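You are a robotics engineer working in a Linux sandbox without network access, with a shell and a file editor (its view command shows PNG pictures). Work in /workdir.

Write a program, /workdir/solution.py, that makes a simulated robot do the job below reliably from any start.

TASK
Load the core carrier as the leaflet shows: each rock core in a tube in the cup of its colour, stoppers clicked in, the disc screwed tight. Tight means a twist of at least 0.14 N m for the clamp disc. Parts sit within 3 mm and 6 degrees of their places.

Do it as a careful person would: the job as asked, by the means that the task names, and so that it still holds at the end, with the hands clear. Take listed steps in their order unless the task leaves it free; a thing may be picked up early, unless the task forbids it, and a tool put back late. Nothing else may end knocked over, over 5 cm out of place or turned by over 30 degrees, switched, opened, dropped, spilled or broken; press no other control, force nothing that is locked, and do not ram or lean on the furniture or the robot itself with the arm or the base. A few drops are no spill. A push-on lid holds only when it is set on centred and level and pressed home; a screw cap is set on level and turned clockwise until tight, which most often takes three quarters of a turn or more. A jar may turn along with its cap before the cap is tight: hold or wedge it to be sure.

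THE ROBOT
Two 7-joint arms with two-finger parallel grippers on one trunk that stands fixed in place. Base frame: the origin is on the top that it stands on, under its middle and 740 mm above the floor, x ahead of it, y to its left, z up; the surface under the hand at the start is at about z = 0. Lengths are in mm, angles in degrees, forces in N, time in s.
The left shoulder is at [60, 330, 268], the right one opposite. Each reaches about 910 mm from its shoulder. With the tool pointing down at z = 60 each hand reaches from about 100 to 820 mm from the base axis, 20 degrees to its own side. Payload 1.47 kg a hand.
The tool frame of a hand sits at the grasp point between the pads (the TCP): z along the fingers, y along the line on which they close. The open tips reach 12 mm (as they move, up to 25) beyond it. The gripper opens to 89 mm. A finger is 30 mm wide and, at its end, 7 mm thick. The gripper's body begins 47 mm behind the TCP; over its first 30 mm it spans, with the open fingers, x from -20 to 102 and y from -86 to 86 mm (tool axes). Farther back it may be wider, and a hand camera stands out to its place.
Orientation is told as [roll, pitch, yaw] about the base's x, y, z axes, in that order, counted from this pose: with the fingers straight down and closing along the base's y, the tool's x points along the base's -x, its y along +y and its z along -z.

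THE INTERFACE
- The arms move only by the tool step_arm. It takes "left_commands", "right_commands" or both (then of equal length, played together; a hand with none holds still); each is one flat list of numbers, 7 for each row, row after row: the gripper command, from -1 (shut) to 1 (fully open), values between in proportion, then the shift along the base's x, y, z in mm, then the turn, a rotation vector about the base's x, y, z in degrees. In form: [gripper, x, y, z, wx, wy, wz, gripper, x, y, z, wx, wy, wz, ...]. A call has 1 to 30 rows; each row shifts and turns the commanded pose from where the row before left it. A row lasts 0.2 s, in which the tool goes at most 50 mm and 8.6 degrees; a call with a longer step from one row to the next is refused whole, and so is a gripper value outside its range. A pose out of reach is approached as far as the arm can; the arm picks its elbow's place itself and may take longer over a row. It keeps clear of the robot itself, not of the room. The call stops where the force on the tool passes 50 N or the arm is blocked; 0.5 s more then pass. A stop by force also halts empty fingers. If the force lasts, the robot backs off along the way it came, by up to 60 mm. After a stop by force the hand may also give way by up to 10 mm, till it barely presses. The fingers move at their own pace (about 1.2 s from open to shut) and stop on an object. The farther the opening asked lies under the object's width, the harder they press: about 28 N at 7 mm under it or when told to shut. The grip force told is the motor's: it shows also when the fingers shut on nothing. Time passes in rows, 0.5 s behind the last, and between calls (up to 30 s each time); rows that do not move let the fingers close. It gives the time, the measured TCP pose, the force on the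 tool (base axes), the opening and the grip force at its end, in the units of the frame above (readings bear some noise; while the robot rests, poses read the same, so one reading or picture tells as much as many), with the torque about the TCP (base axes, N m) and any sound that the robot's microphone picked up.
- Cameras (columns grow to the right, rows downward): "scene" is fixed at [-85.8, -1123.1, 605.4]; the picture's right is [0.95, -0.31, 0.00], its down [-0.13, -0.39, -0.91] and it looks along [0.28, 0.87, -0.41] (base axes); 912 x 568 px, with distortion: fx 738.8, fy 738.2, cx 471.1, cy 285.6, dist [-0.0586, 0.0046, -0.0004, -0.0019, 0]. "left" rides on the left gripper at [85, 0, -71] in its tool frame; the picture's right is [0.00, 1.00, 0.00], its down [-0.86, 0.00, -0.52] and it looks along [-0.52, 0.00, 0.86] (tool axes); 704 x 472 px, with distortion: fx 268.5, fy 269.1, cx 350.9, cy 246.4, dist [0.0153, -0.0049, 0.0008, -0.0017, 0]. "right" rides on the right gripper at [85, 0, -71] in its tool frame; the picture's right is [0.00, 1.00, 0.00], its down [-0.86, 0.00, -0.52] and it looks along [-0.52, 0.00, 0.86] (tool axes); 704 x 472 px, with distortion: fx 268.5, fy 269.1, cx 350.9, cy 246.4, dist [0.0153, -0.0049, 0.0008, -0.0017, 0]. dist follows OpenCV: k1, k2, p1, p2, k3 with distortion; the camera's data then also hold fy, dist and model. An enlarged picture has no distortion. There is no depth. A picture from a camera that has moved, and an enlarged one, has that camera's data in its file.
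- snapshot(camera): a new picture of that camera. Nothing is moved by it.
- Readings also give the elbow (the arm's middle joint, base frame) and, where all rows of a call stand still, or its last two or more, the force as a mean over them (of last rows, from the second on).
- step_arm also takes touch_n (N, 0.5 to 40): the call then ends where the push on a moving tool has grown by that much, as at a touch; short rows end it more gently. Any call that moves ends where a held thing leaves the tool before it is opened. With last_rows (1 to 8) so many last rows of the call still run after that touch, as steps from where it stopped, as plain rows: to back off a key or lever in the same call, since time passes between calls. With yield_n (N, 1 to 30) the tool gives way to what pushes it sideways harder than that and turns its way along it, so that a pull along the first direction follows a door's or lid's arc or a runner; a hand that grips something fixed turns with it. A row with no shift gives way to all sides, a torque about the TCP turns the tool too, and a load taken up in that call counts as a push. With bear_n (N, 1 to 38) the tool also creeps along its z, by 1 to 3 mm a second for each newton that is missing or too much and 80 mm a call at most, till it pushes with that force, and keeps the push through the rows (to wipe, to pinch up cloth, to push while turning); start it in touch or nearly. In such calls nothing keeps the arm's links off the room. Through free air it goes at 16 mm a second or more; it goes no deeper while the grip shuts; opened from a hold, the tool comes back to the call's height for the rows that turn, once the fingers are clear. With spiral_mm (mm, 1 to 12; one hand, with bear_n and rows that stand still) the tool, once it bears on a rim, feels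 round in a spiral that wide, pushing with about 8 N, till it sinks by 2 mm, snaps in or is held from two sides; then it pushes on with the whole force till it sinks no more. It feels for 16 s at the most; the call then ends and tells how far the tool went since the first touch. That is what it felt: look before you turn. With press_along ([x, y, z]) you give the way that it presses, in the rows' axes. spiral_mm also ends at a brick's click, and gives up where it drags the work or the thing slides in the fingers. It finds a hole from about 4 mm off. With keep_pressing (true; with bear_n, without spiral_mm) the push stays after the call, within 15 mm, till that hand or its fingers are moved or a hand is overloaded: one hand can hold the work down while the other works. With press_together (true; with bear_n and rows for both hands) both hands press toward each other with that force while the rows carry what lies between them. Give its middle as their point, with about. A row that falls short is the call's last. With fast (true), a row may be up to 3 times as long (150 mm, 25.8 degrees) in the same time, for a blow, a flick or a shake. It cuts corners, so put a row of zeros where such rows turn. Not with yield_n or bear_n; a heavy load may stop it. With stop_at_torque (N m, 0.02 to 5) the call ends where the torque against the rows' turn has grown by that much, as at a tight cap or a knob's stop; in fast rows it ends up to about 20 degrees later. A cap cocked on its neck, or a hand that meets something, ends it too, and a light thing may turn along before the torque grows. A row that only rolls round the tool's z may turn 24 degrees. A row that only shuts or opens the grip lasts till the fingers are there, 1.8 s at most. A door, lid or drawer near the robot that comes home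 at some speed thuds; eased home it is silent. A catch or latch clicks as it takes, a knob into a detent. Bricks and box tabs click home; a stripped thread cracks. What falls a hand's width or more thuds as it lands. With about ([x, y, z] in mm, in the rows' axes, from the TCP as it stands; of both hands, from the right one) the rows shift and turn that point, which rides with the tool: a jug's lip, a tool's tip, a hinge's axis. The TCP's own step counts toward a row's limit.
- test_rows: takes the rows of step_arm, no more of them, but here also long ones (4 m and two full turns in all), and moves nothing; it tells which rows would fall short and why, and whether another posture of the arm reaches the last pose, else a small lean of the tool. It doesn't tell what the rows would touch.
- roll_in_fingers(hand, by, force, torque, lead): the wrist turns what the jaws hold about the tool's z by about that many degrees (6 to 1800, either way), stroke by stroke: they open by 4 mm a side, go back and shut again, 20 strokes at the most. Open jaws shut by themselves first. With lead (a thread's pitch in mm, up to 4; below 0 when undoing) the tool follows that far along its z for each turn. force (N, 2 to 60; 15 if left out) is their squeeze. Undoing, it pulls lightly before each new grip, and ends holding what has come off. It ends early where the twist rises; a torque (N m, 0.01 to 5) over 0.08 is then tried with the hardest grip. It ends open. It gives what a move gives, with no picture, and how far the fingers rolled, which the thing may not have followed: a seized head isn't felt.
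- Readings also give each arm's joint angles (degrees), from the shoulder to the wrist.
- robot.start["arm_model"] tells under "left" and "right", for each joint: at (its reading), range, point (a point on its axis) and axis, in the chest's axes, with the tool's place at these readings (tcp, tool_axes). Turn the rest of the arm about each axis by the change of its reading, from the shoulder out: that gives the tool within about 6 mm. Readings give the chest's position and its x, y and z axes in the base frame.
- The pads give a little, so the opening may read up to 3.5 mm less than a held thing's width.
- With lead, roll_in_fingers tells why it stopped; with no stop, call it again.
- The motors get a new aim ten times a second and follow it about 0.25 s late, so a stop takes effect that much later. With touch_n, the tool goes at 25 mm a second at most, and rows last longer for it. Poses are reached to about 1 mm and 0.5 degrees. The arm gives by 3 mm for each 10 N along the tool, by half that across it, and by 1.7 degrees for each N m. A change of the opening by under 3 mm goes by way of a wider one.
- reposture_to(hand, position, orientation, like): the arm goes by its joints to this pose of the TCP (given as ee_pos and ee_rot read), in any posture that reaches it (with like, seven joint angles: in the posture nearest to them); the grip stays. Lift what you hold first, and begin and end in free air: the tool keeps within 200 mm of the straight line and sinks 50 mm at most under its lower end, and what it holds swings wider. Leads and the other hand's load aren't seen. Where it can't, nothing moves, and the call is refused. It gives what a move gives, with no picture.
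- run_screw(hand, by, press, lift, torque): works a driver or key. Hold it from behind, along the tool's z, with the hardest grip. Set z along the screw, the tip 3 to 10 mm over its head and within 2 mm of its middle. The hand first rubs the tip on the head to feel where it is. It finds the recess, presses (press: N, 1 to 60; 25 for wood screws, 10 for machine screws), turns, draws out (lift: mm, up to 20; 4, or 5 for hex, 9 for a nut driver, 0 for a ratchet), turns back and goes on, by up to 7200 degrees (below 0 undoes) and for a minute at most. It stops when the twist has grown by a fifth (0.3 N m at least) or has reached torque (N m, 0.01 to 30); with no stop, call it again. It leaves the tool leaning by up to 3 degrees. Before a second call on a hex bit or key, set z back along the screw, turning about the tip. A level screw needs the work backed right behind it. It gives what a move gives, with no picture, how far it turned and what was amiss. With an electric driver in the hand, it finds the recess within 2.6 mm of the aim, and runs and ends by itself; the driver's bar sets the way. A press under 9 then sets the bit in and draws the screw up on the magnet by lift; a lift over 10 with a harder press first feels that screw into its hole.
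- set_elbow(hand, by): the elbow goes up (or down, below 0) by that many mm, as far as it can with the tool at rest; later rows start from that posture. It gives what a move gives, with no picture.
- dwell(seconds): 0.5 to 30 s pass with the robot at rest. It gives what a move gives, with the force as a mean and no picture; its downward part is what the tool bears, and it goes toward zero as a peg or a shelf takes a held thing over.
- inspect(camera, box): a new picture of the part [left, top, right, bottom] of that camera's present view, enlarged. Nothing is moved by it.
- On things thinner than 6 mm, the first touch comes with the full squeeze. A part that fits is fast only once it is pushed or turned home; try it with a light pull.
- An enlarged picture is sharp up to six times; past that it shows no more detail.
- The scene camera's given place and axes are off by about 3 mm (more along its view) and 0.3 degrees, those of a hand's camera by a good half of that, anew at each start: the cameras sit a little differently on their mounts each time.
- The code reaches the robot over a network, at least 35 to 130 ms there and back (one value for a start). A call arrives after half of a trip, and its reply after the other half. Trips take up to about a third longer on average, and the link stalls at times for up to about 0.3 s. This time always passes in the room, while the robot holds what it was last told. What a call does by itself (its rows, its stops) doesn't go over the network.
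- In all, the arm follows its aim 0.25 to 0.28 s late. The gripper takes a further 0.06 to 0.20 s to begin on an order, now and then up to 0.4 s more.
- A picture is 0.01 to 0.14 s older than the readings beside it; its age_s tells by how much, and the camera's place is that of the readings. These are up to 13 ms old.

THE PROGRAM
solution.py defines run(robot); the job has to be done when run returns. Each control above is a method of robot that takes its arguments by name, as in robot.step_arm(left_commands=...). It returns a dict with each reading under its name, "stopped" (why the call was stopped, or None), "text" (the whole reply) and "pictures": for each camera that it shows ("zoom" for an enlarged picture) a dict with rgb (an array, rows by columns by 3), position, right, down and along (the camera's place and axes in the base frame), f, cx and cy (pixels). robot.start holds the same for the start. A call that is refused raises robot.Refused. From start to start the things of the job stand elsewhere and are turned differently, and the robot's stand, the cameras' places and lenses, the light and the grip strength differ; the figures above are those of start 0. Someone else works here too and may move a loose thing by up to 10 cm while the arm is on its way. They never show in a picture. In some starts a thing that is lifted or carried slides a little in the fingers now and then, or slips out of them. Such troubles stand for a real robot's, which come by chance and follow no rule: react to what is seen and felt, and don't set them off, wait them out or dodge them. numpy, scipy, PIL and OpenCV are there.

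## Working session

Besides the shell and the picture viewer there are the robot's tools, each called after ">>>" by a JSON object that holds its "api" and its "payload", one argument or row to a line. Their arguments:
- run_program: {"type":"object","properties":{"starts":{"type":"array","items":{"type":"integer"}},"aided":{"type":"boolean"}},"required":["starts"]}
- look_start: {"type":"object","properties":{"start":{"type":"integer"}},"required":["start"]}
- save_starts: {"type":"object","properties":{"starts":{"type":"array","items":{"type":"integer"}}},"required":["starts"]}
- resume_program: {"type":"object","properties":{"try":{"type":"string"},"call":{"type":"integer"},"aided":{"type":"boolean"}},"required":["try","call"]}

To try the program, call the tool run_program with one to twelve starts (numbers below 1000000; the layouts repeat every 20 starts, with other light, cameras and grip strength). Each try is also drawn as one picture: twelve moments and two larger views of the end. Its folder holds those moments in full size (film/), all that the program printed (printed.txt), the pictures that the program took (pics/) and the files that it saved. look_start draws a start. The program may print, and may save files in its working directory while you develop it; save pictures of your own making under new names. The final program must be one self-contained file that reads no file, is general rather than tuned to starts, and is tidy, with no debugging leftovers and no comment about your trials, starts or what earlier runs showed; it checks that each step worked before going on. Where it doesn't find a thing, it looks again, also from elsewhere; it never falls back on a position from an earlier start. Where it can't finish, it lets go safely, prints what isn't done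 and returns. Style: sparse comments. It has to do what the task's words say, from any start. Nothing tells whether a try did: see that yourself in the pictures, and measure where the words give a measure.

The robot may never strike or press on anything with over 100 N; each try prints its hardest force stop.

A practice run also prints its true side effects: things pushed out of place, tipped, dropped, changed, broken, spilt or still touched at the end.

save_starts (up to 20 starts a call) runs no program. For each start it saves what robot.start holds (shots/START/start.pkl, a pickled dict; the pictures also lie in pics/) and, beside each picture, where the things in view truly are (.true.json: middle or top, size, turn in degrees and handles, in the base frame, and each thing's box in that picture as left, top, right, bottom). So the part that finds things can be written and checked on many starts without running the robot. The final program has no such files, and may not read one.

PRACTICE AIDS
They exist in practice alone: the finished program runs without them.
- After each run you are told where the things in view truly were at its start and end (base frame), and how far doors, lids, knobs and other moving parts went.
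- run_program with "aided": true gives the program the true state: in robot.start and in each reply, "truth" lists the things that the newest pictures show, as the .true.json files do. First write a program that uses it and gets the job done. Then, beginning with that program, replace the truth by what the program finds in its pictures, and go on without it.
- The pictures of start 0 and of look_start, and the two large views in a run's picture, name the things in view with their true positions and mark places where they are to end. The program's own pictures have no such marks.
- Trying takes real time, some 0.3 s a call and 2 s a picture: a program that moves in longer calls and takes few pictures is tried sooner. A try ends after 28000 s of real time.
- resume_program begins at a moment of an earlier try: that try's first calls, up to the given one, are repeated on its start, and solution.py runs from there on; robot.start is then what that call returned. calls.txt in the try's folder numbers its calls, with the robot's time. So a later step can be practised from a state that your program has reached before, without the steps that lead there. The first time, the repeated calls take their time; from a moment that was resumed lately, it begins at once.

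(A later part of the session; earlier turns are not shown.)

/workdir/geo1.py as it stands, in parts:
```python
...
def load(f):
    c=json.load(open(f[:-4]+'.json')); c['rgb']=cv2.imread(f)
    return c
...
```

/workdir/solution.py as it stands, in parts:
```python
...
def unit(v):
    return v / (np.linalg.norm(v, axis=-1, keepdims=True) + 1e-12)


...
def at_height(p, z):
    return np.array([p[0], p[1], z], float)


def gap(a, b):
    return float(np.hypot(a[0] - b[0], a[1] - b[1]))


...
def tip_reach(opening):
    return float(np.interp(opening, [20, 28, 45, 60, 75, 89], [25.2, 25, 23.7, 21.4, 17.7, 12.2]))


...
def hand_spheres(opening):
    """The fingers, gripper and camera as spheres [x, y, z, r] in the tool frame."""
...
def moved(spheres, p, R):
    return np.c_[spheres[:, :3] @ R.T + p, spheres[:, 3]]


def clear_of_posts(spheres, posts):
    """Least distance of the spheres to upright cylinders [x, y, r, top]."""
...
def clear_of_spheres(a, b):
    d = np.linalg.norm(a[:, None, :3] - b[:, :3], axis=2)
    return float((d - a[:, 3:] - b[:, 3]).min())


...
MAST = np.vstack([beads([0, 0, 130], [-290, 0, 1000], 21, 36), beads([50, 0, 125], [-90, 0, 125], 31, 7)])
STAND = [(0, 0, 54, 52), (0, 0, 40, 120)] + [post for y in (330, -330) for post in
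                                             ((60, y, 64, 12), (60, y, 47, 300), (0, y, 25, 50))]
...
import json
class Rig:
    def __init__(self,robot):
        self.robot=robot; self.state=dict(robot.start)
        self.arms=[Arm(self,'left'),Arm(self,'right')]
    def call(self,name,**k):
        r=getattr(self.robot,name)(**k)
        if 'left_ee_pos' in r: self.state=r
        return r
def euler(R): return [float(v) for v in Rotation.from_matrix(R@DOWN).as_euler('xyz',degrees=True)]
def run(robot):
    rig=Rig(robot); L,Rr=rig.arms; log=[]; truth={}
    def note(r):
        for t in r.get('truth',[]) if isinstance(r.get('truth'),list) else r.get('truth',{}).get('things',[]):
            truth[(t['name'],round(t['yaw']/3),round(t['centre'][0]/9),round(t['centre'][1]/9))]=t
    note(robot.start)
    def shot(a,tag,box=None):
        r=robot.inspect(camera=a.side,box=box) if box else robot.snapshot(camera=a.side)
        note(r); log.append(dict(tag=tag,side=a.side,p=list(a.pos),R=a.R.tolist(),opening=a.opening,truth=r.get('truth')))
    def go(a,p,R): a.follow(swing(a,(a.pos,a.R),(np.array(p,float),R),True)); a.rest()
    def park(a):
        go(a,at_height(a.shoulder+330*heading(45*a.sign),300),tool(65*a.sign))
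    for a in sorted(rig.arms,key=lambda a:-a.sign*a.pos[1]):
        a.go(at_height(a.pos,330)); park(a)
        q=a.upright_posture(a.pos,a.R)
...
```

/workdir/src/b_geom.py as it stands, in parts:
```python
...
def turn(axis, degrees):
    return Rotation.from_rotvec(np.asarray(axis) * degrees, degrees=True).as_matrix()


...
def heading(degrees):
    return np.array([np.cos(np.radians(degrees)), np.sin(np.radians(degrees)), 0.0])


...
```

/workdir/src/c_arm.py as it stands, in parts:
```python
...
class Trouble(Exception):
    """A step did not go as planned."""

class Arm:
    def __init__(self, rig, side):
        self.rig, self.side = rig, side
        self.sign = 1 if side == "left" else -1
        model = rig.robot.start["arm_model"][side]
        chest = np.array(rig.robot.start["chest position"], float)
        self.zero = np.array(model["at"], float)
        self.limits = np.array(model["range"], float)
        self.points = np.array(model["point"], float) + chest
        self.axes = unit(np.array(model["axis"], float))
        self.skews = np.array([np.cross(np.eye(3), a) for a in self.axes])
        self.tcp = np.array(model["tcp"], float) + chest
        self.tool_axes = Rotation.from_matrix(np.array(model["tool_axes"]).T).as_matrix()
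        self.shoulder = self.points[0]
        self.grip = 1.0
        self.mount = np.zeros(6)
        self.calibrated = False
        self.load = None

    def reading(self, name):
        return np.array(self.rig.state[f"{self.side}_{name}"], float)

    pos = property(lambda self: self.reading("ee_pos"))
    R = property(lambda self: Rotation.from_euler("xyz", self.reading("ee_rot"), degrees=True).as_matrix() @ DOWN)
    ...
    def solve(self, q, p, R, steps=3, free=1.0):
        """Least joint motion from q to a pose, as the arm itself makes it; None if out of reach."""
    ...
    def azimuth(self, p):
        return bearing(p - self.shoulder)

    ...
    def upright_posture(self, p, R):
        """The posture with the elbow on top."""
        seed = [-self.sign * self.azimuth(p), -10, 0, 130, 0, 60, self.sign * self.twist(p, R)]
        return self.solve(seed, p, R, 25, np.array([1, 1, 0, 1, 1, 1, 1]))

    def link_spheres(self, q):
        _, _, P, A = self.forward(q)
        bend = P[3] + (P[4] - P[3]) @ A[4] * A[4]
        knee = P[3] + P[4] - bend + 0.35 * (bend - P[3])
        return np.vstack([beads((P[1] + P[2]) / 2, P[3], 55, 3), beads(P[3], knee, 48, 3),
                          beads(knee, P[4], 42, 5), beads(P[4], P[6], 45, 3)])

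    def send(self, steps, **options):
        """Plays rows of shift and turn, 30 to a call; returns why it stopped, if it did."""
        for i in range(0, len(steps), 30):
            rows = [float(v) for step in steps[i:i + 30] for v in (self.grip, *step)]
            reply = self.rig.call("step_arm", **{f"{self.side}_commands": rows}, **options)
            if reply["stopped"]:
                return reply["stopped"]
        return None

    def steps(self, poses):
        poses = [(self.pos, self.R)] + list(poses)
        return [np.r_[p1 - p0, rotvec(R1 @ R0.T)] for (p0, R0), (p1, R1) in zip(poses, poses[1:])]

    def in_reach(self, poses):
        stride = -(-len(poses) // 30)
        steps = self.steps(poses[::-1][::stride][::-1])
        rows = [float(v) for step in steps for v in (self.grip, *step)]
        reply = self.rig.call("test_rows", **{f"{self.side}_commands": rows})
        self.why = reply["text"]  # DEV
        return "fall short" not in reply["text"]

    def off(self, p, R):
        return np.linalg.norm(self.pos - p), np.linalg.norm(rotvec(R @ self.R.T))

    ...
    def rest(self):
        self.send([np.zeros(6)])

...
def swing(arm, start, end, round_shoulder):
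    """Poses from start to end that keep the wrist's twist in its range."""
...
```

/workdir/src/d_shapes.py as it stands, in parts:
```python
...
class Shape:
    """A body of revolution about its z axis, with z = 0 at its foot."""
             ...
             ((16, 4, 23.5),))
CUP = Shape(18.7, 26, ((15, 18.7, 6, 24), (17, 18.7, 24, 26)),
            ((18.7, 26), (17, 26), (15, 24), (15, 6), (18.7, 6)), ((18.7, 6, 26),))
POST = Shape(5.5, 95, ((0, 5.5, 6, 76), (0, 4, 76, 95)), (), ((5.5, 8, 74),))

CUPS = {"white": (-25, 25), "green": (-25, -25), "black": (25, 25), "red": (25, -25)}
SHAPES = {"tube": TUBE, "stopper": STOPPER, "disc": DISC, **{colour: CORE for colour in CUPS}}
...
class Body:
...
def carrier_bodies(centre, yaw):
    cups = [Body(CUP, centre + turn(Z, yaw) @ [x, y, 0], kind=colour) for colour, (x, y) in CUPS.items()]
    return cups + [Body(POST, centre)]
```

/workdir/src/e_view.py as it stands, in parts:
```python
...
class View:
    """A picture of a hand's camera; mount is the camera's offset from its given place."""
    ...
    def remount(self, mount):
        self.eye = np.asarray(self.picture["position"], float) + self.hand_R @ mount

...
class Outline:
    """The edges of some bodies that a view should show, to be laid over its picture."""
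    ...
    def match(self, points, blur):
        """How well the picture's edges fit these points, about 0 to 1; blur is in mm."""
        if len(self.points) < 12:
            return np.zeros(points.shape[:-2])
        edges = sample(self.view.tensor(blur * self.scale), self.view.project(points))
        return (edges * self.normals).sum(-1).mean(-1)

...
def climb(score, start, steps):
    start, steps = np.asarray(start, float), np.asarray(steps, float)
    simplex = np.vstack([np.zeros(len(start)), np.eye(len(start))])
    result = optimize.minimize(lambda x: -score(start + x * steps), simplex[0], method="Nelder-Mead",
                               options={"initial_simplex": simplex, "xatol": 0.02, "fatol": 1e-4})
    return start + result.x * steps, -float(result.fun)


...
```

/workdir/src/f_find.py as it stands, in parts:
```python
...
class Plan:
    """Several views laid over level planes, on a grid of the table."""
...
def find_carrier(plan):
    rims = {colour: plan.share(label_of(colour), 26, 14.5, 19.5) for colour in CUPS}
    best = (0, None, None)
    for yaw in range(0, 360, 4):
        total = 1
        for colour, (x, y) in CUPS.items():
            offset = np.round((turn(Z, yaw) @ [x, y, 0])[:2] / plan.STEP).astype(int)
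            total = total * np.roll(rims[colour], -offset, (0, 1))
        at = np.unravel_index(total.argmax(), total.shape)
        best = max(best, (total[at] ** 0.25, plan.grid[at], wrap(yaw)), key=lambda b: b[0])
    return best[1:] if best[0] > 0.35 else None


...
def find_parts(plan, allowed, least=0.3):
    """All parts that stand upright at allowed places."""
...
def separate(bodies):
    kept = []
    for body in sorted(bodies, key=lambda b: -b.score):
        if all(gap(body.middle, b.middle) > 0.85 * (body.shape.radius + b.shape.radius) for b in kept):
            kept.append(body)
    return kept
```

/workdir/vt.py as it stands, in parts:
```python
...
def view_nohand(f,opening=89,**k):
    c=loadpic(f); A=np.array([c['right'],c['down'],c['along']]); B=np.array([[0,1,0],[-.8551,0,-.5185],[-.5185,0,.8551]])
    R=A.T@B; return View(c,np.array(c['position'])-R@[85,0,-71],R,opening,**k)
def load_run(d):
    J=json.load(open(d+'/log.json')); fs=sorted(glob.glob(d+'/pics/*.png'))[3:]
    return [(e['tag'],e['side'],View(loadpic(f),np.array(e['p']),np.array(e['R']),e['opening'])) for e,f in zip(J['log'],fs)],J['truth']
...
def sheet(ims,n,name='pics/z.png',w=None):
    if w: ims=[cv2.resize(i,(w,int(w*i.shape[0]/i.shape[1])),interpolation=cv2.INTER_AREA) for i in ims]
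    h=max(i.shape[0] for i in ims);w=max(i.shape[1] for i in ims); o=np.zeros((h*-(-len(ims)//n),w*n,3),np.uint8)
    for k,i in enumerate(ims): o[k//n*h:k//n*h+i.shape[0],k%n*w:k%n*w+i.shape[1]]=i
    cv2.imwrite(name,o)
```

View /workdir/pics/z.png

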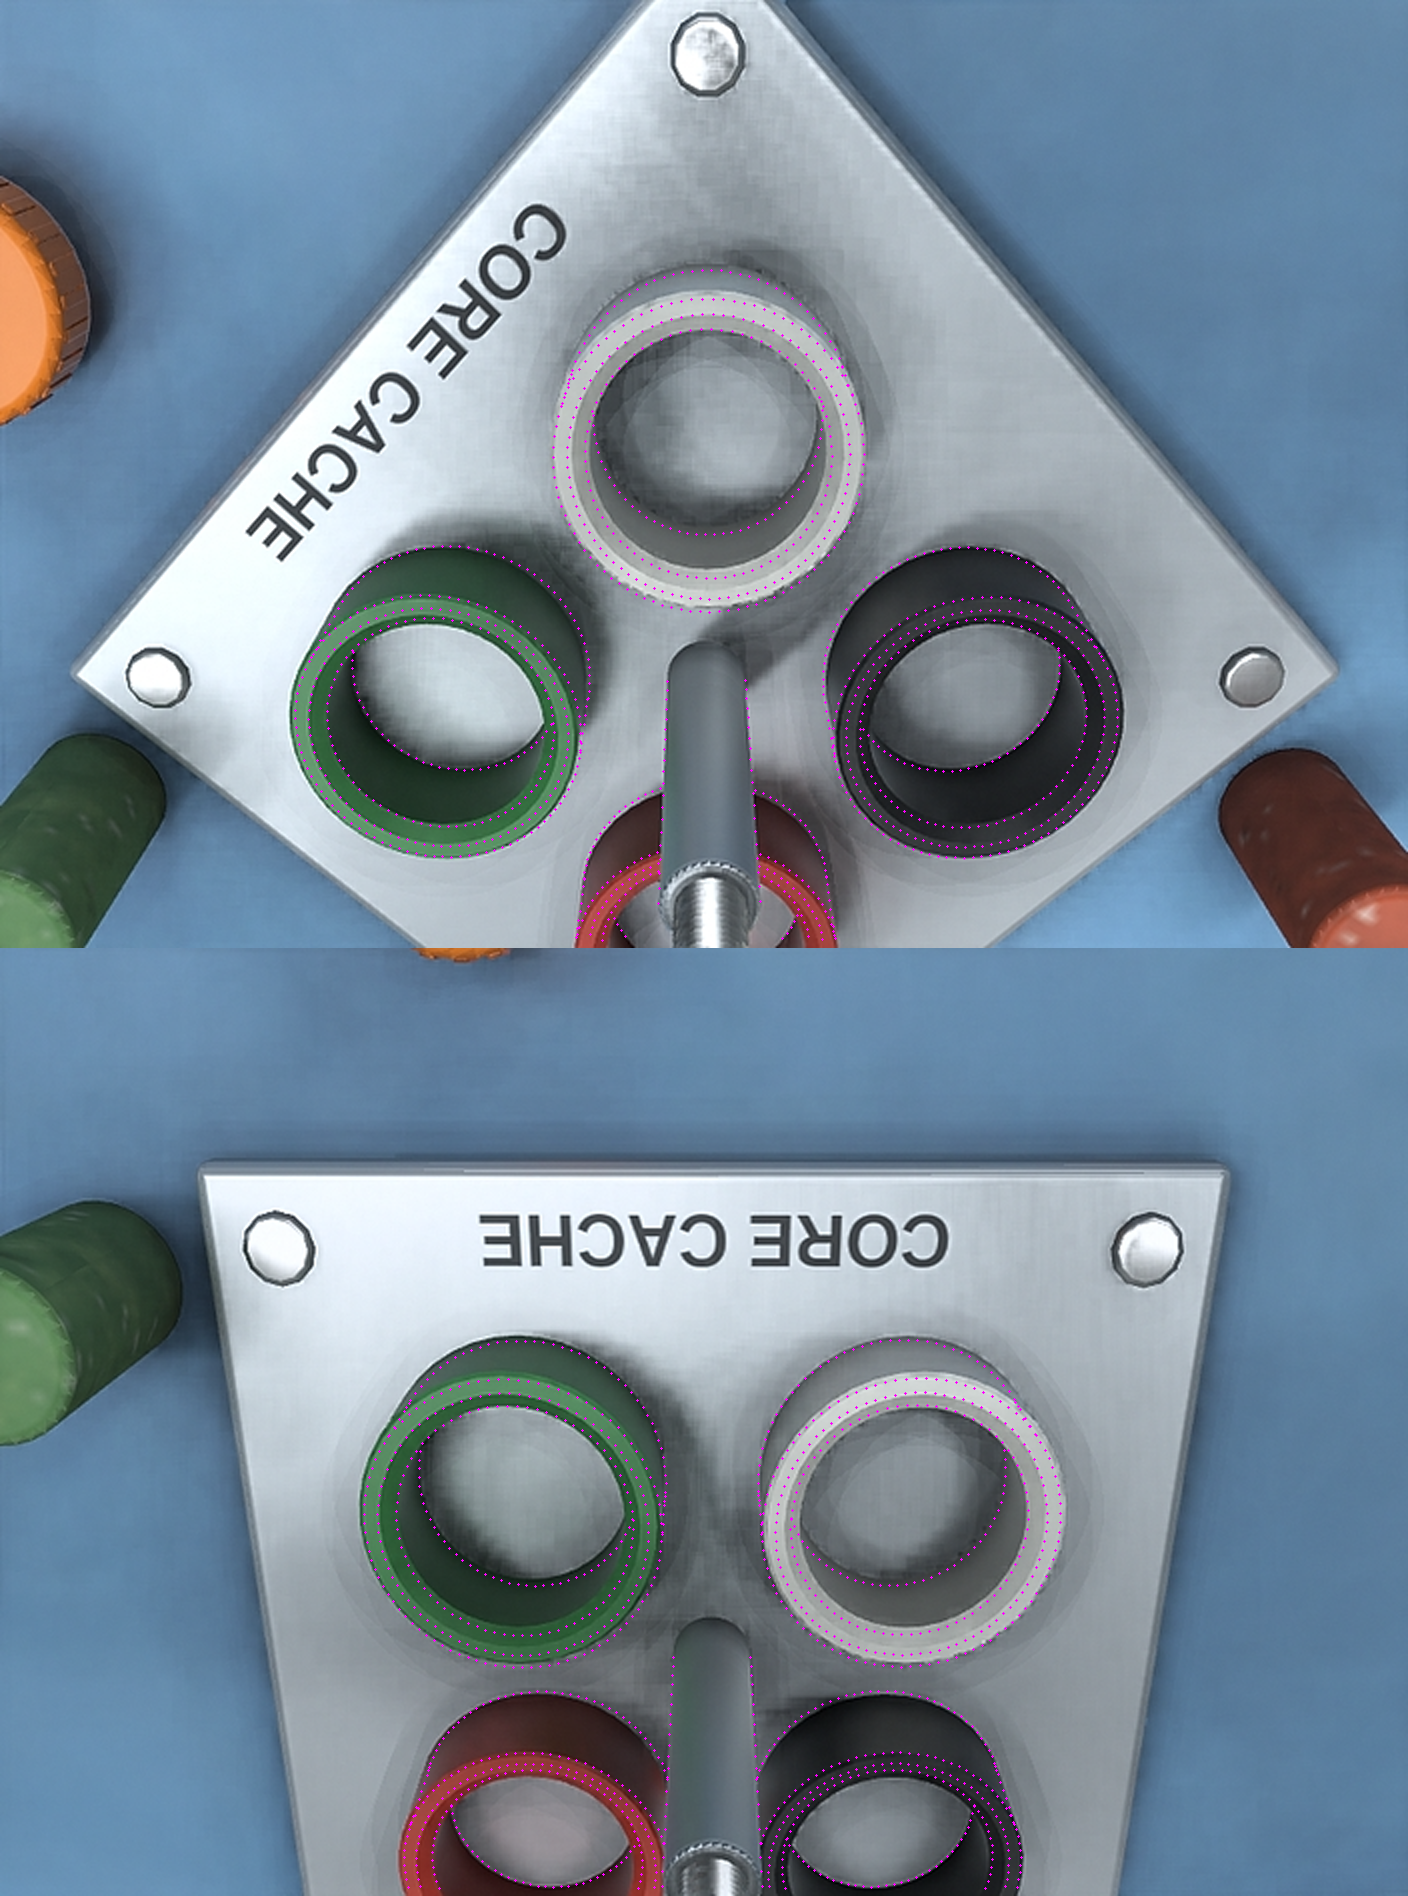

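```bash
cd /workdir && cat > t4.py <<'E'
from vt import *
fs=sorted(glob.glob('runs/003_start0/pics/*zoom.png'))[:6]
Vs=[view_nohand(f) for f in fs]; A0=[v.axes.copy() for v in Vs]
def setm(m):
    for v,A in zip(Vs,A0):
        v.remount(m[:3]); v.axes=A@v.hand_R@turn(m[3:6],1).T@v.hand_R.T
def ringscore(c,yaw,r,z,sp,blur=.2,sol=None):
    sh=Shape(18.7,26,sol or ((15.6,18.2,6,23.8),),((r,z),),())
    B=[Body(sh,c+turn(Z,yaw)@[x*sp/25,y*sp/25,0]) for x,y in CUPS.values()]
    O=[Outline(v,B,[Body(POST,c)]) for v in Vs]
    return np.mean([o.match(o.points,blur) for o in O])
rings=[[18.7,26],[17,26],[15,24],[15,6],[18.7,6]]
x=np.array([325,-50,0, 0,0,0,0,0,0, 25.])
for it in range(4):
    sh=Shape(18.7,26,((rings[2][0],rings[0][0],6,rings[2][1]),(rings[1][0],rings[0][0],rings[2][1],rings[0][1])),tuple(map(tuple,rings)),((rings[0][0],6,26),))
    for blur in ((.8,.4,.2) if it==0 else (.2,)):
        setm(x[3:9]); c=np.array([x[0],x[1],0])
        B=[Body(sh,c+turn(Z,x[2])@[a*x[9]/25,b*x[9]/25,0]) for a,b in CUPS.values()]+[Body(POST,c)]
        O=[Outline(v,B) for v in Vs]; x0=x.copy()
        def sc(y):
            setm(y[3:9]); c1=np.array([y[0],y[1],0])
            return np.mean([o.match((o.points-c)@turn(Z,y[2]-x0[2]).T+c1,blur) for o in O])
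        for k in range(3):
            y,s=climb(sc,x[:9],blur*np.array([1,1,1,2,2,2,.3,.3,.3])); x[:9]=y
    setm(x[3:9]); c=np.array([x[0],x[1],0]); print(x,s)
    for k,(r,z) in enumerate(rings):
        y,s=climb(lambda y:ringscore(c,x[2],y[0],y[1],x[9]),[r,z],[.3,.5]); rings[k]=list(y); print('  ',y,round(s,2))
    print([round(float(ringscore(c,x[2],*rings[0],sp)),3) for sp in (24.8,24.9,25,25.1,25.2)])
E
python t4.py
```

```text
[325.01 -49.73  -0.22   3.1    0.79   1.78   0.04  -1.25   0.12  25.  ] 0.42181761803382756
   [18.68 26.06] 0.55
   [15.6  27.64] 0.47
   [14.08 24.68] 0.48
   [13.64  9.47] 0.49
   [19.18  9.08] 0.62
[0.378, 0.458, 0.552, 0.641, 0.713]
[324.98 -49.64   0.68  -2.31  -1.41   1.89  -0.19   0.02  -0.83  25.  ] 0.6976912899546481
   [18.66 26.05] 0.8
   [16.09 26.56] 0.89
   [14.14 24.6 ] 0.93
   [14.03  7.58] 0.7
   [18.72  7.79] 0.89
[0.623, 0.732, 0.801, 0.791, 0.719]
[324.98 -49.65   0.67  -2.38  -1.36   2.02  -0.19   0.02  -0.82  25.  ] 0.8645049656123737
   [18.64 26.05] 0.81
   [16.08 26.58] 0.9
   [14.13 24.59] 0.93
   [14.02  7.59] 0.7
   [18.67  7.64] 0.89
[0.644, 0.751, 0.806, 0.781, 0.7]
[324.98 -49.65   0.67  -2.39  -1.34   2.07  -0.18   0.02  -0.81  25.  ] 0.8662838004704166
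   [18.63 26.06] 0.81
   [16.07 26.6 ] 0.9
   [14.13 24.6 ] 0.93
   [14.02  7.59] 0.7
   [18.67  7.66] 0.89
[0.653, 0.757, 0.807, 0.776, 0.693]
```

```bash
cd /workdir && cat > t5.py <<'E'
from vt import *
def bodies(c,yaw,s):
    R=[(18.63,24.45),(16.07,25),(14.13,23),(14.05,6),(18.67,6)]; R=[(r*s,6+(z-6)*s) for r,z in R]
    sh=Shape(18.7,26,((R[2][0],R[0][0],6,R[2][1]),(R[1][0],R[0][0],R[2][1],R[0][1])),tuple(R),((R[0][0],6,24),))
    return [Body(sh,c+turn(Z,yaw)@[a*s,b*s,0]) for a,b in CUPS.values()]+[Body(POST,c)]
for d,c0 in (('runs/008_start40',(325,-50)),('runs/008_start51',(325,250)),('runs/008_start58',(275,0))):
  V,T=load_run(d)
  for side in ('left','right'):
    c=np.array([*c0,0.]); Vs=[v for t,s,v in V if s==side and Outline(v,bodies(c,0,1)).seen>.5]
    A0=[v.axes.copy() for v in Vs]
    def setm(m):
        for v,A in zip(Vs,A0):
            v.remount(m[:3]); v.axes=A@v.hand_R@turn(m[3:6],1).T@v.hand_R.T
    x=np.array([*c0,0, 0,0,0,0,0,0, 1.01])
    for blur in (1.5,.8,.4,.2):
        setm(x[3:9]); c=np.array([x[0],x[1],0]); O=[Outline(v,bodies(c,x[2],x[9])) for v in Vs]; x0=x.copy()
        def sc(y):
            setm(y[3:9]); c1=np.array([y[0],y[1],6])
            return np.mean([o.match((o.points-c-6*Z)*y[9]/x0[9]@turn(Z,y[2]-x0[2]).T+c1,blur) for o in O])-.002*(y[6:9]**2).sum()
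        for k in range(3): x,s=climb(sc,x,blur*np.array([1,1,1,2,2,2,.3,.3,.3,.01]))
    print(d,side,len(Vs),x[:9],round(x[9],4),round(s,2))
E
python t5.py; tail -30 runs/005_start0/printed.txt | cut -c1-200 | tail -5; ls runs/005_start0
```

```text
runs/008_start40 left 8 [324.92 -49.9    0.01  -0.59  -0.2    2.27   0.02  -0.1    0.17] 1.0147 0.78
runs/008_start40 right 7 [324.74 -50.34  -0.09  -1.37  -0.29   1.98   0.02  -0.28  -0.14] 1.0199 0.75
runs/008_start51 left 7 [325.22 249.95   0.02  -2.19  -1.64   3.26  -0.11  -0.06  -0.04] 1.0176 0.76
runs/008_start51 right 6 [325.32 249.57  -0.04   1.68   0.79   0.37   0.22  -0.19  -0.02] 1.0182 0.79
runs/008_start58 left 7 [274.78   0.11  -0.03  -0.51   1.12   1.64   0.01  -0.2   -0.06] 1.018 0.76
runs/008_start58 right 6 [274.22   0.    -0.04  -1.01   0.18   3.64   0.    -0.09  -0.12] 1.0208 0.7
r roll -> [325.1, -50.1, 110.5] [0.4, 0.1, 90.1] F [-0.1, 0.0, 0.6] T [0.03, 0.01, 0.02] 47.6 0.0  371.1 ['fingers rolled: 720.0', 'strokes: 5']
r roll -> [324.7, -49.6, 110.1] [0.1, -0.4, 133.3] F [-0.6, -0.2, -0.2] T [0.0, -0.02, 0.02] 47.3 0.0 the twist at the wrist rose to the torque asked for 409.4 ['fingers rolled: 345.0', 'strokes: 4']
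r roll -> [324.5, -49.4, 109.9] [0.1, -0.4, 130.4] F [0.6, -0.3, -0.7] T [0.01, 0.03, 0.01] 47.3 0.0 the twist at the wrist rose to the torque asked for 421.9 ['fingers rolled: 1.0', 'strokes: 2']
r grip 50 -> [324.5, -49.4, 109.8] [0.1, -0.4, 130.4] F [0.0, -1.4, -0.1] T [0.0, 0.01, 0.02] 50.4 0.1  423.3 
r [324 -50 160] -> [324.5, -49.2, 160.7] [0.2, 0.0, -90.2] F [0.3, 0.1, 0.7] T [-0.05, 0.01, 0.01] 50.4 0.0  427.9 
calls.txt
film
film.png
pics
printed.txt
solution.py
```

```bash
cd /workdir && python - <<'E'
import re
s=open('src/d_shapes.py').read()
a=s.index('CUP = Shape'); b=s.index('POST = Shape')
s=s[:a]+'''CUP = Shape(19, 25.5, ((14.4, 19, 6, 23.3), (16.4, 19, 23.3, 24.8)),
            ((19, 24.8), (16.4, 25.4), (14.4, 23.3), (14.3, 6), (19, 6)), ((19, 6, 24),))
'''+s[b:]
s=s.replace('CUPS = {"white": (-25, 25), "green": (-25, -25), "black": (25, 25), "red": (25, -25)}','CUPS = {colour: 36 * heading(at) for colour, at in (("black", 45), ("white", 135), ("green", 225), ("red", 315))}')
s=s.replace('turn(Z, yaw) @ [x, y, 0], kind=colour) for colour, (x, y) in CUPS.items()','turn(Z, yaw) @ at, kind=colour) for colour, at in CUPS.items()')
open('src/d_shapes.py','w').write(s)
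s=open('src/f_find.py').read()
s=s.replace('for colour, (x, y) in CUPS.items():','for colour, at in CUPS.items():').replace('turn(Z, yaw) @ [x, y, 0])','turn(Z, yaw) @ at)')
open('src/f_find.py','w').write(s)
E
cat > t6.py <<'E'
from vt import *
ims=[]
for n in (43,77,111,144,50,84,118,153,54,88,121,156):
    f='runs/004_start0/pics/%03d_zoom.png'%n; v=view_nohand(f); print(n,v.hand_pos,v.hand_R[:,2],v.focal)
    ims.append(v.rgb[...,::-1].astype(np.uint8))
sheet(ims,4,w=480)
E
python t6.py
```

```text
43 [ 361.07 -303.98   32.67] [ 0.    0.01 -1.  ] [790.1 790.1]
77 [ 422.43 -153.12   35.14] [ 0.01 -0.   -1.  ] [790.1 790.1]
111 [ 275.12 -129.34   54.4 ] [-0.  0. -1.] [790.1 790.1]
144 [221.99  66.31  67.  ] [-0.    0.01 -1.  ] [790.1 790.1]
50 [329.53  74.76 259.68] [ 0.   -0.51 -0.86] [902. 902.]
84 [329.43  74.57 259.79] [ 0.   -0.51 -0.86] [1576.2 1576.2]
118 [329.43  74.57 259.78] [ 0.   -0.51 -0.86] [1576.2 1576.2]
153 [331.57  74.6  258.39] [-0.   -0.52 -0.86] [1576.2 1576.2]
54 [329.43  74.77 259.69] [ 0.   -0.51 -0.86] [901.6 901.6]
88 [329.43  74.67 259.69] [ 0.   -0.51 -0.86] [1576.2 1576.2]
121 [329.43  74.56 259.78] [ 0.   -0.51 -0.86] [1575.1 1575.1]
156 [331.57  74.6  258.29] [-0.   -0.52 -0.86] [1576.2 1576.2]
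```

View /workdir/pics/z.png

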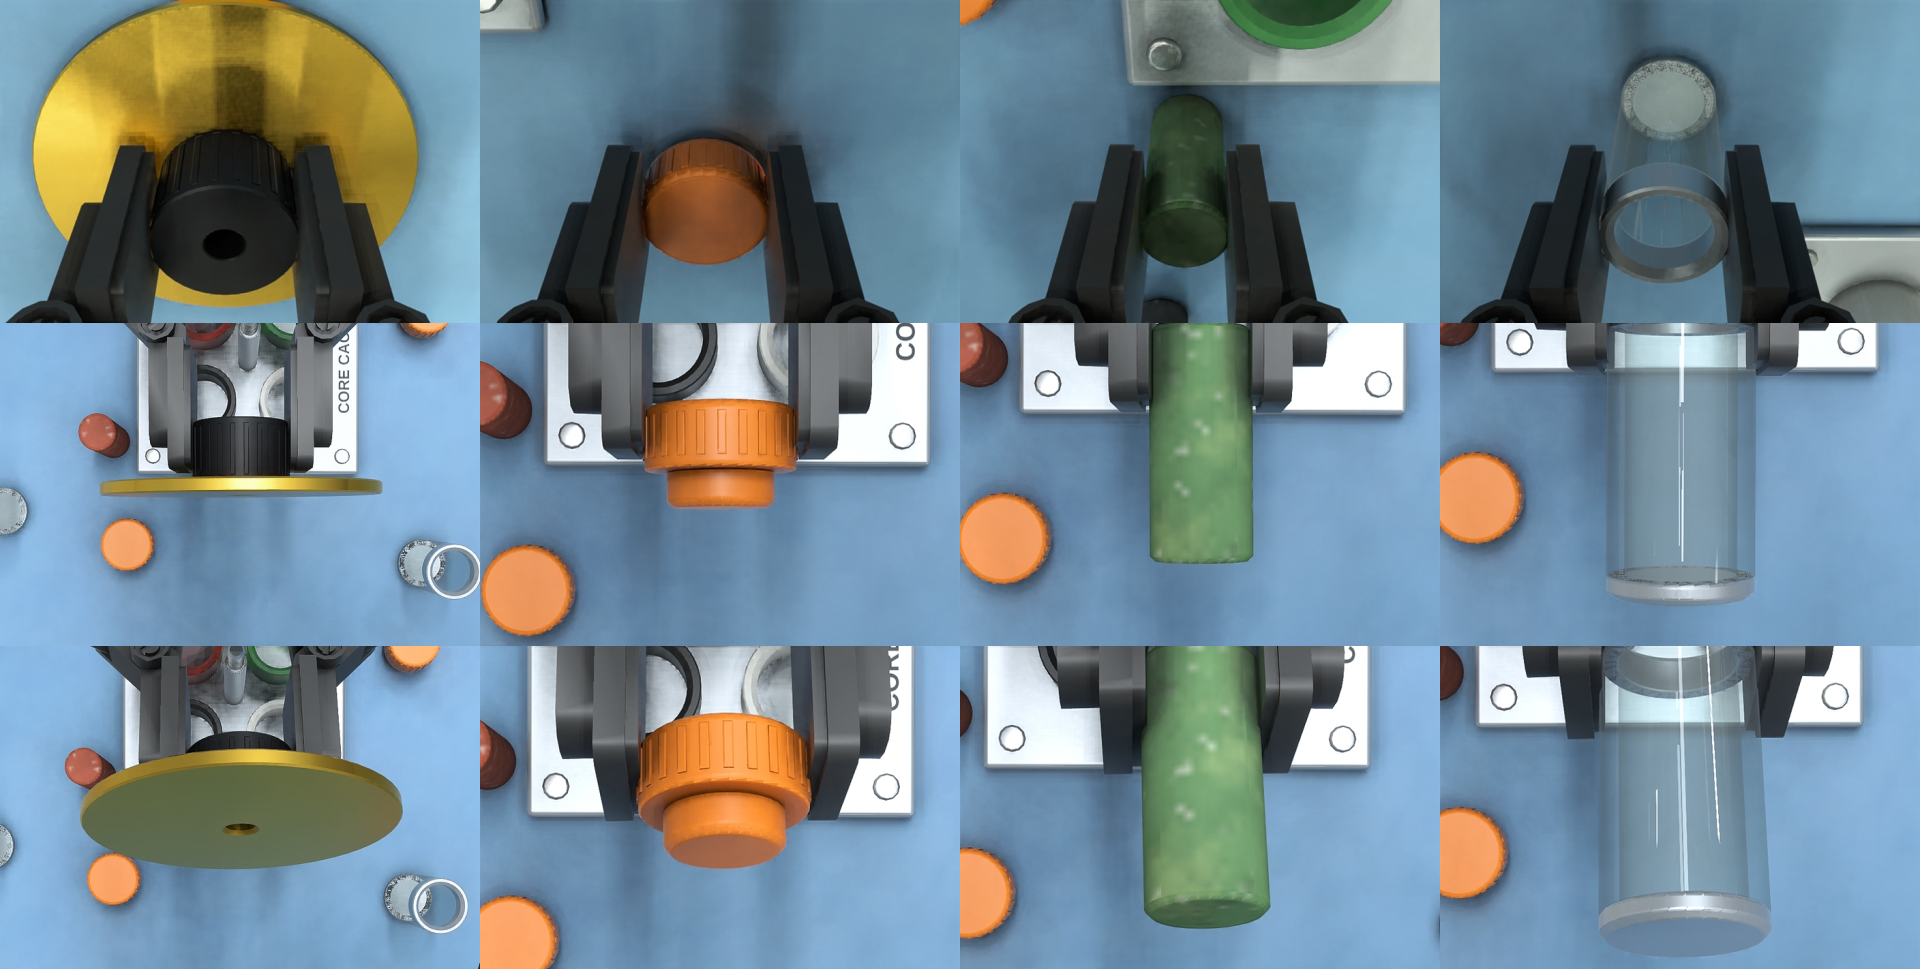

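```bash
cd /workdir
python - <<'E'
s=open('src/c_arm.py').read()
s=s.replace('''class Arm:
    def __init__''','''class Rig:
    def __init__(self, robot):
        self.robot, self.state = robot, robot.start
        self.heard = []
        self.arms = [Arm(self, "left"), Arm(self, "right")]

    def call(self, name, **arguments):
        try:
            reply = getattr(self.robot, name)(**arguments)
        except self.robot.Refused as refusal:
            raise Trouble(f"{name} was refused: {refusal}") from None
        if "left_ee_pos" in reply:
            self.state = reply
        self.heard += [text for text in reply["text"].splitlines() if text.startswith("heard")]
        dev_call(self, name, arguments, reply)  # DEV
        return reply

    def other(self, arm):
        return self.arms[arm is self.arms[0]]


class Arm:
    def __init__''')
s=s.replace('''        self.mount = np.zeros(6)
        self.calibrated = False
        self.load = None
''','''        self.load = None
        self.mount, self.table_tint = np.zeros(3), None
        self.lens = rig.robot.start["pictures"][side]
        self.camera_pos = (self.lens["position"] - self.pos) @ self.R
        self.camera_axes = np.array([self.lens[k] for k in ("right", "down", "along")]) @ self.R
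''')
a=s.index('    def in_reach'); b=s.index('    def off(')
s=s[:a]+'''    def in_reach(self, legs):
        """Asks the robot whether it can follow these lists of poses, one after the other."""
        stride = 1
        while sum(-(-len(leg) // stride) for leg in legs) > 30:
            stride += 1
        steps = self.steps([pose for leg in legs for pose in leg[::-stride][::-1]])
        rows = [float(v) for step in steps for v in (self.grip, *step)]
        return "fall short" not in self.rig.call("test_rows", **{f"{self.side}_commands": rows})["text"]

'''+s[b:]
s=s.replace('''**options)


def line(''','''**options)

    def look(self, at=None, width=110):
        """A picture of this hand's camera: the whole view, or so many mm round a point."""
        self.rest()
        if at is None:
            picture = self.rig.call("snapshot", camera=self.side)["pictures"][self.side]
        else:
            q = self.camera_axes @ ((at - self.pos) @ self.R - self.camera_pos)
            size = np.array(np.shape(self.lens["rgb"])[1::-1])
            half = size / size[0] * np.clip(self.lens["f"] * width / 2 / q[2], 60, size[0] / 2 - 2)
            middle = (self.lens["f"] * q[:2] / q[2] + [self.lens["cx"], self.lens["cy"]]).clip(half, size - half)
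            box = [int(v) for v in (*(middle - half), *(middle + half))]
            picture = self.rig.call("inspect", camera=self.side, box=box)["pictures"]["zoom"]
        view = View(picture, self.pos, self.R, self.opening, self.mount, self.table_tint)
        if at is None:
            self.table_tint = view.table
        dev_view(self, view)  # DEV
        return view


def line(''')
open('src/c_arm.py','w').write(s)
E
cat > src/g_room.py <<'E'


# ---------------------------------------------------------------- the room

TUBES, CORES, STOPPERS, CLAMP = range(4)
SEAT_HEIGHTS = {TUBE: 6, CORE: 10, STOPPER: 57, DISC: 76}


class Room:
    """What is known of the table and of all that is on it."""

    def __init__(self):
        self.centre, self.yaw = None, 0.0
        self.leaflet = self.table = None
        self.parts = []
        self.filled = dict.fromkeys(CUPS, 0)
        self.clamped = False

    def seat(self, kind, colour=None):
        """A part at its place in the carrier."""
        at = self.centre + (turn(Z, self.yaw) @ CUPS[colour] if colour else 0)
        return Body(SHAPES[kind], at_height(at, SEAT_HEIGHTS[SHAPES[kind]]), kind=kind)

    def contents(self):
        bodies = [self.seat(kind, colour) for colour, count in self.filled.items()
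                  for kind in ("tube", colour, "stopper")[:count]]
        return bodies + [self.seat("disc")] * self.clamped

    def carrier(self):
        return carrier_bodies(self.centre, self.yaw) + self.contents()

    def from_plate(self, points):
        x, y, z = ((points - self.centre) @ turn(Z, self.yaw)).T
        return np.max([x - 60, -72 - x, np.abs(y) - 60, z - 7], axis=0)

    def from_leaflet(self, points):
        """Distance to the leaflet, which leans back from its foot, and to the wall behind it."""
        if self.leaflet is None:
            return np.full(len(points), np.inf)
        foot, yaw = self.leaflet
        u, v, z = ((points - foot) @ turn(Z, yaw)).T
        return np.minimum(np.max([np.abs(v) - 213, (0.51 * z - u) / 1.12 - 3, z - 268], axis=0), 180 - u)

    def free(self, p, margin=0):
        """Whether p is on the open table top, so far from all fixed things."""
        point = at_height(p, 0)[None]
        return (cv2.pointPolygonTest(self.table, (float(p[0]), float(p[1])), True) > 8 + margin
                and min(self.from_leaflet(point)[0], self.from_plate(point)[0] + 6) > 4 + margin
                and clear_of_posts(np.c_[point, 0], STAND) > 4 + margin)

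    def posts(self, without=None):
        return np.array(STAND + [post for body in self.parts + self.carrier() if body is not without
                                 for post in body.posts()])

    def clearance(self, spheres, posts):
        points, r = spheres[:, :3], spheres[:, 3]
        planes = np.min([self.from_plate(points), self.from_leaflet(points), points[:, 2] + 4], axis=0)
        return min(clear_of_posts(spheres, posts), clear_of_spheres(spheres, MAST), float((planes - r).min()))

    def update(self, views, low=(-90, -660), high=(660, 660)):
        """Takes over the parts that the views show, and drops those whose place is seen empty."""
        blockers = self.carrier()
        found = find_parts(Plan(views, low, high), self.free, blockers)
        kept = [old for old in self.parts if not any(seen_empty(view, old) for view in views)]
        self.parts = separate(found + kept, lambda b: b.score * b.detail)
E
cat > src/h_plan.py <<'E'


# ---------------------------------------------------------------- planning

TRAVEL = 180

# Width between the pads, and the height up a part's axis that the fingertips come down to.
GRIPS = {TUBE: (28, 36), CORE: (20, 32), STOPPER: (29, 9), DISC: (32, 7)}


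def held(part, lean):
    """An upright part in the tool frame, as a hand with this lean takes it."""
    width, low = GRIPS[part.shape]
    sin, cos = np.sin(np.radians(lean)), np.cos(np.radians(lean))
    if part.shape is DISC:
        low += (15 - 14 * abs(sin)) * abs(sin)
    axis = np.array([sin, 0, -cos])
    return Body(part.shape, np.array([-14 * sin, 0, tip_reach(width)]) - low * axis, axis, part.kind)


def pose_for(load, body, yaw):
    """The tool pose with this yaw that lays the load over the body."""
    def frame(axis, side):
        side = unit(side - side @ axis * axis)
        return np.column_stack([np.cross(side, axis), side, axis])

    R = frame(body.axis, heading(yaw + 90)) @ frame(load.axis, Y).T
    return body.origin - R @ load.origin, R


def raised(pose, z):
    return at_height(pose[0], z), pose[1]


@dataclass
class Stop:
    """A pose that a hand comes down to, with its fingers' opening and the part that they work on."""
    pose: tuple
    opening: float
    body: Body = None
    merit: float = 0.0


class Planner:
    def __init__(self, rig, room):
        self.rig, self.room = rig, room

    def stops(self, arm, load, body, opening):
        """The ways to have the load at the body's place with room for the hand, best first."""
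        posts, hand, stops = self.room.posts(body), hand_spheres(opening), []
        for yaw in body.yaws(self.room.yaw):
            p, R = pose = pose_for(load, body, yaw)
            twist, wrist = abs(arm.twist(p, R)), gap(p - 300 * R[:, 2], arm.shoulder)
            if R[2, 2] > -0.6 or twist > 168 or not 195 < wrist < 720:
                continue
            room = self.room.clearance(moved(hand, p, R), posts)
            if room > 1.5:
                merit = min(room, 9) - max(0, twist - 110) / 15 - max(0, 270 - wrist) / 8 - max(0, wrist - 500) / 40
                stops.append(Stop(pose, opening, body, merit - twist / 200))
        return sorted(stops, key=lambda stop: -stop.merit)

    def walk(self, arm, q, poses, spheres, posts, margin):
        """The joint angles after these poses, or None if the arm would not pass freely."""
        other = self.rig.other(arm)
        others = np.vstack([other.link_spheres(other.joints), moved(hand_spheres(89)[:13], other.pos, other.R)])
        for p, R in poses:
            q = arm.solve(q, p, R, 5)
            if q is None:
                return None
            hand, links = moved(spheres, p, R), arm.link_spheres(q)
            if (self.room.clearance(hand, posts) < margin or self.room.clearance(links[1:], posts) < min(margin, 8)
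                    or clear_of_spheres(np.vstack([hand, links]), others) < min(margin, 8)):
                return None
        return q

    def routes(self, arm, q, start, stop, load=None):
        """Yields ways up from start, across and down to the stop, each with its last joint angles."""
        posts, hand = self.room.posts(stop.body), hand_spheres(stop.opening)
        laden = hand if load is None else np.vstack([hand, load.spheres()])

        def outward(pose):
            p, R = pose
            return at_height(arm.shoulder + max(340, gap(p, arm.shoulder)) * heading(arm.azimuth(p)), p[2]), R

        for height, detour, curved in ((TRAVEL, 0, 0), (TRAVEL, 0, 1), (TRAVEL, 1, 1), (260, 0, 1), (260, 1, 1)):
            first, last = (raised(pose, max(height, pose[0][2])) for pose in (start, stop.pose))
            corners = [first, outward(first), outward(last), last] if detour else [first, last]
            up, down = line(start, first), line(last, stop.pose, 20)
            across = [pose for a, b in zip(corners, corners[1:]) for pose in swing(arm, a, b, curved)]
            end = q
            for poses, spheres, margin in ((up, hand, -np.inf), (across, laden, 8), (down, hand, 1)):
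                if end is not None:
                    end = self.walk(arm, end, poses, spheres, posts, margin)
            if end is not None:
                yield [up, across, down], end

    def route(self, arm, stops, tries=6):
        """The first of these stops that the hand can get to, and the poses that lead over it."""
        for stop in stops:
            if arm.upright_posture(*stop.pose) is not None:
                for legs, _ in self.routes(arm, arm.joints, (arm.pos, arm.R), stop, arm.load):
                    if arm.in_reach(legs):
                        return stop, legs[0] + legs[1]
                    tries -= 1
                    if tries <= 0:
                        return None
        return None
E
cat > build.sh <<'E'
#!/bin/bash
# ./build.sh [final]
cd /workdir
if [ "$1" = final ]; then cat src/[a-y]_*.py | grep -v '# DEV$' > solution.py; else cat src/[a-z]_*.py > solution.py; fi
python -c "import ast;ast.parse(open('solution.py').read())" && wc -l solution.py
E
chmod +x build.sh; grep -n "gripper\|TCP\|hand" runs/008_start51/calls.txt | head -5 | cut -c1-200; python - <<'E'
import pickle
s=pickle.load(open('/workdir/shots/0/start.pkl','rb')); print(s.keys()); print({k:(type(v).__name__) for k,v in s['pictures']['left'].items()})
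E
```

```text
dict_keys(['stopped', 'text', 'time_s', 'left_ee_pos', 'left_ee_rot', 'left_ft_force', 'left_torque', 'left_opening', 'left_gripper_force', 'left_joint angles', 'left_elbow', 'right_ee_pos', 'right_ee_rot', 'right_ft_force', 'right_torque', 'right_opening', 'right_gripper_force', 'right_joint angles', 'right_elbow', 'chest position', 'chest axes', 'pictures', 'arm_model'])
{'position': 'ndarray', 'right': 'ndarray', 'down': 'ndarray', 'along': 'ndarray', 'f': 'float', 'cx': 'float', 'cy': 'float', 'fy': 'float', 'dist': 'ndarray', 'model': 'str', 'age_s': 'float', 'rgb': 'ndarray'}
```

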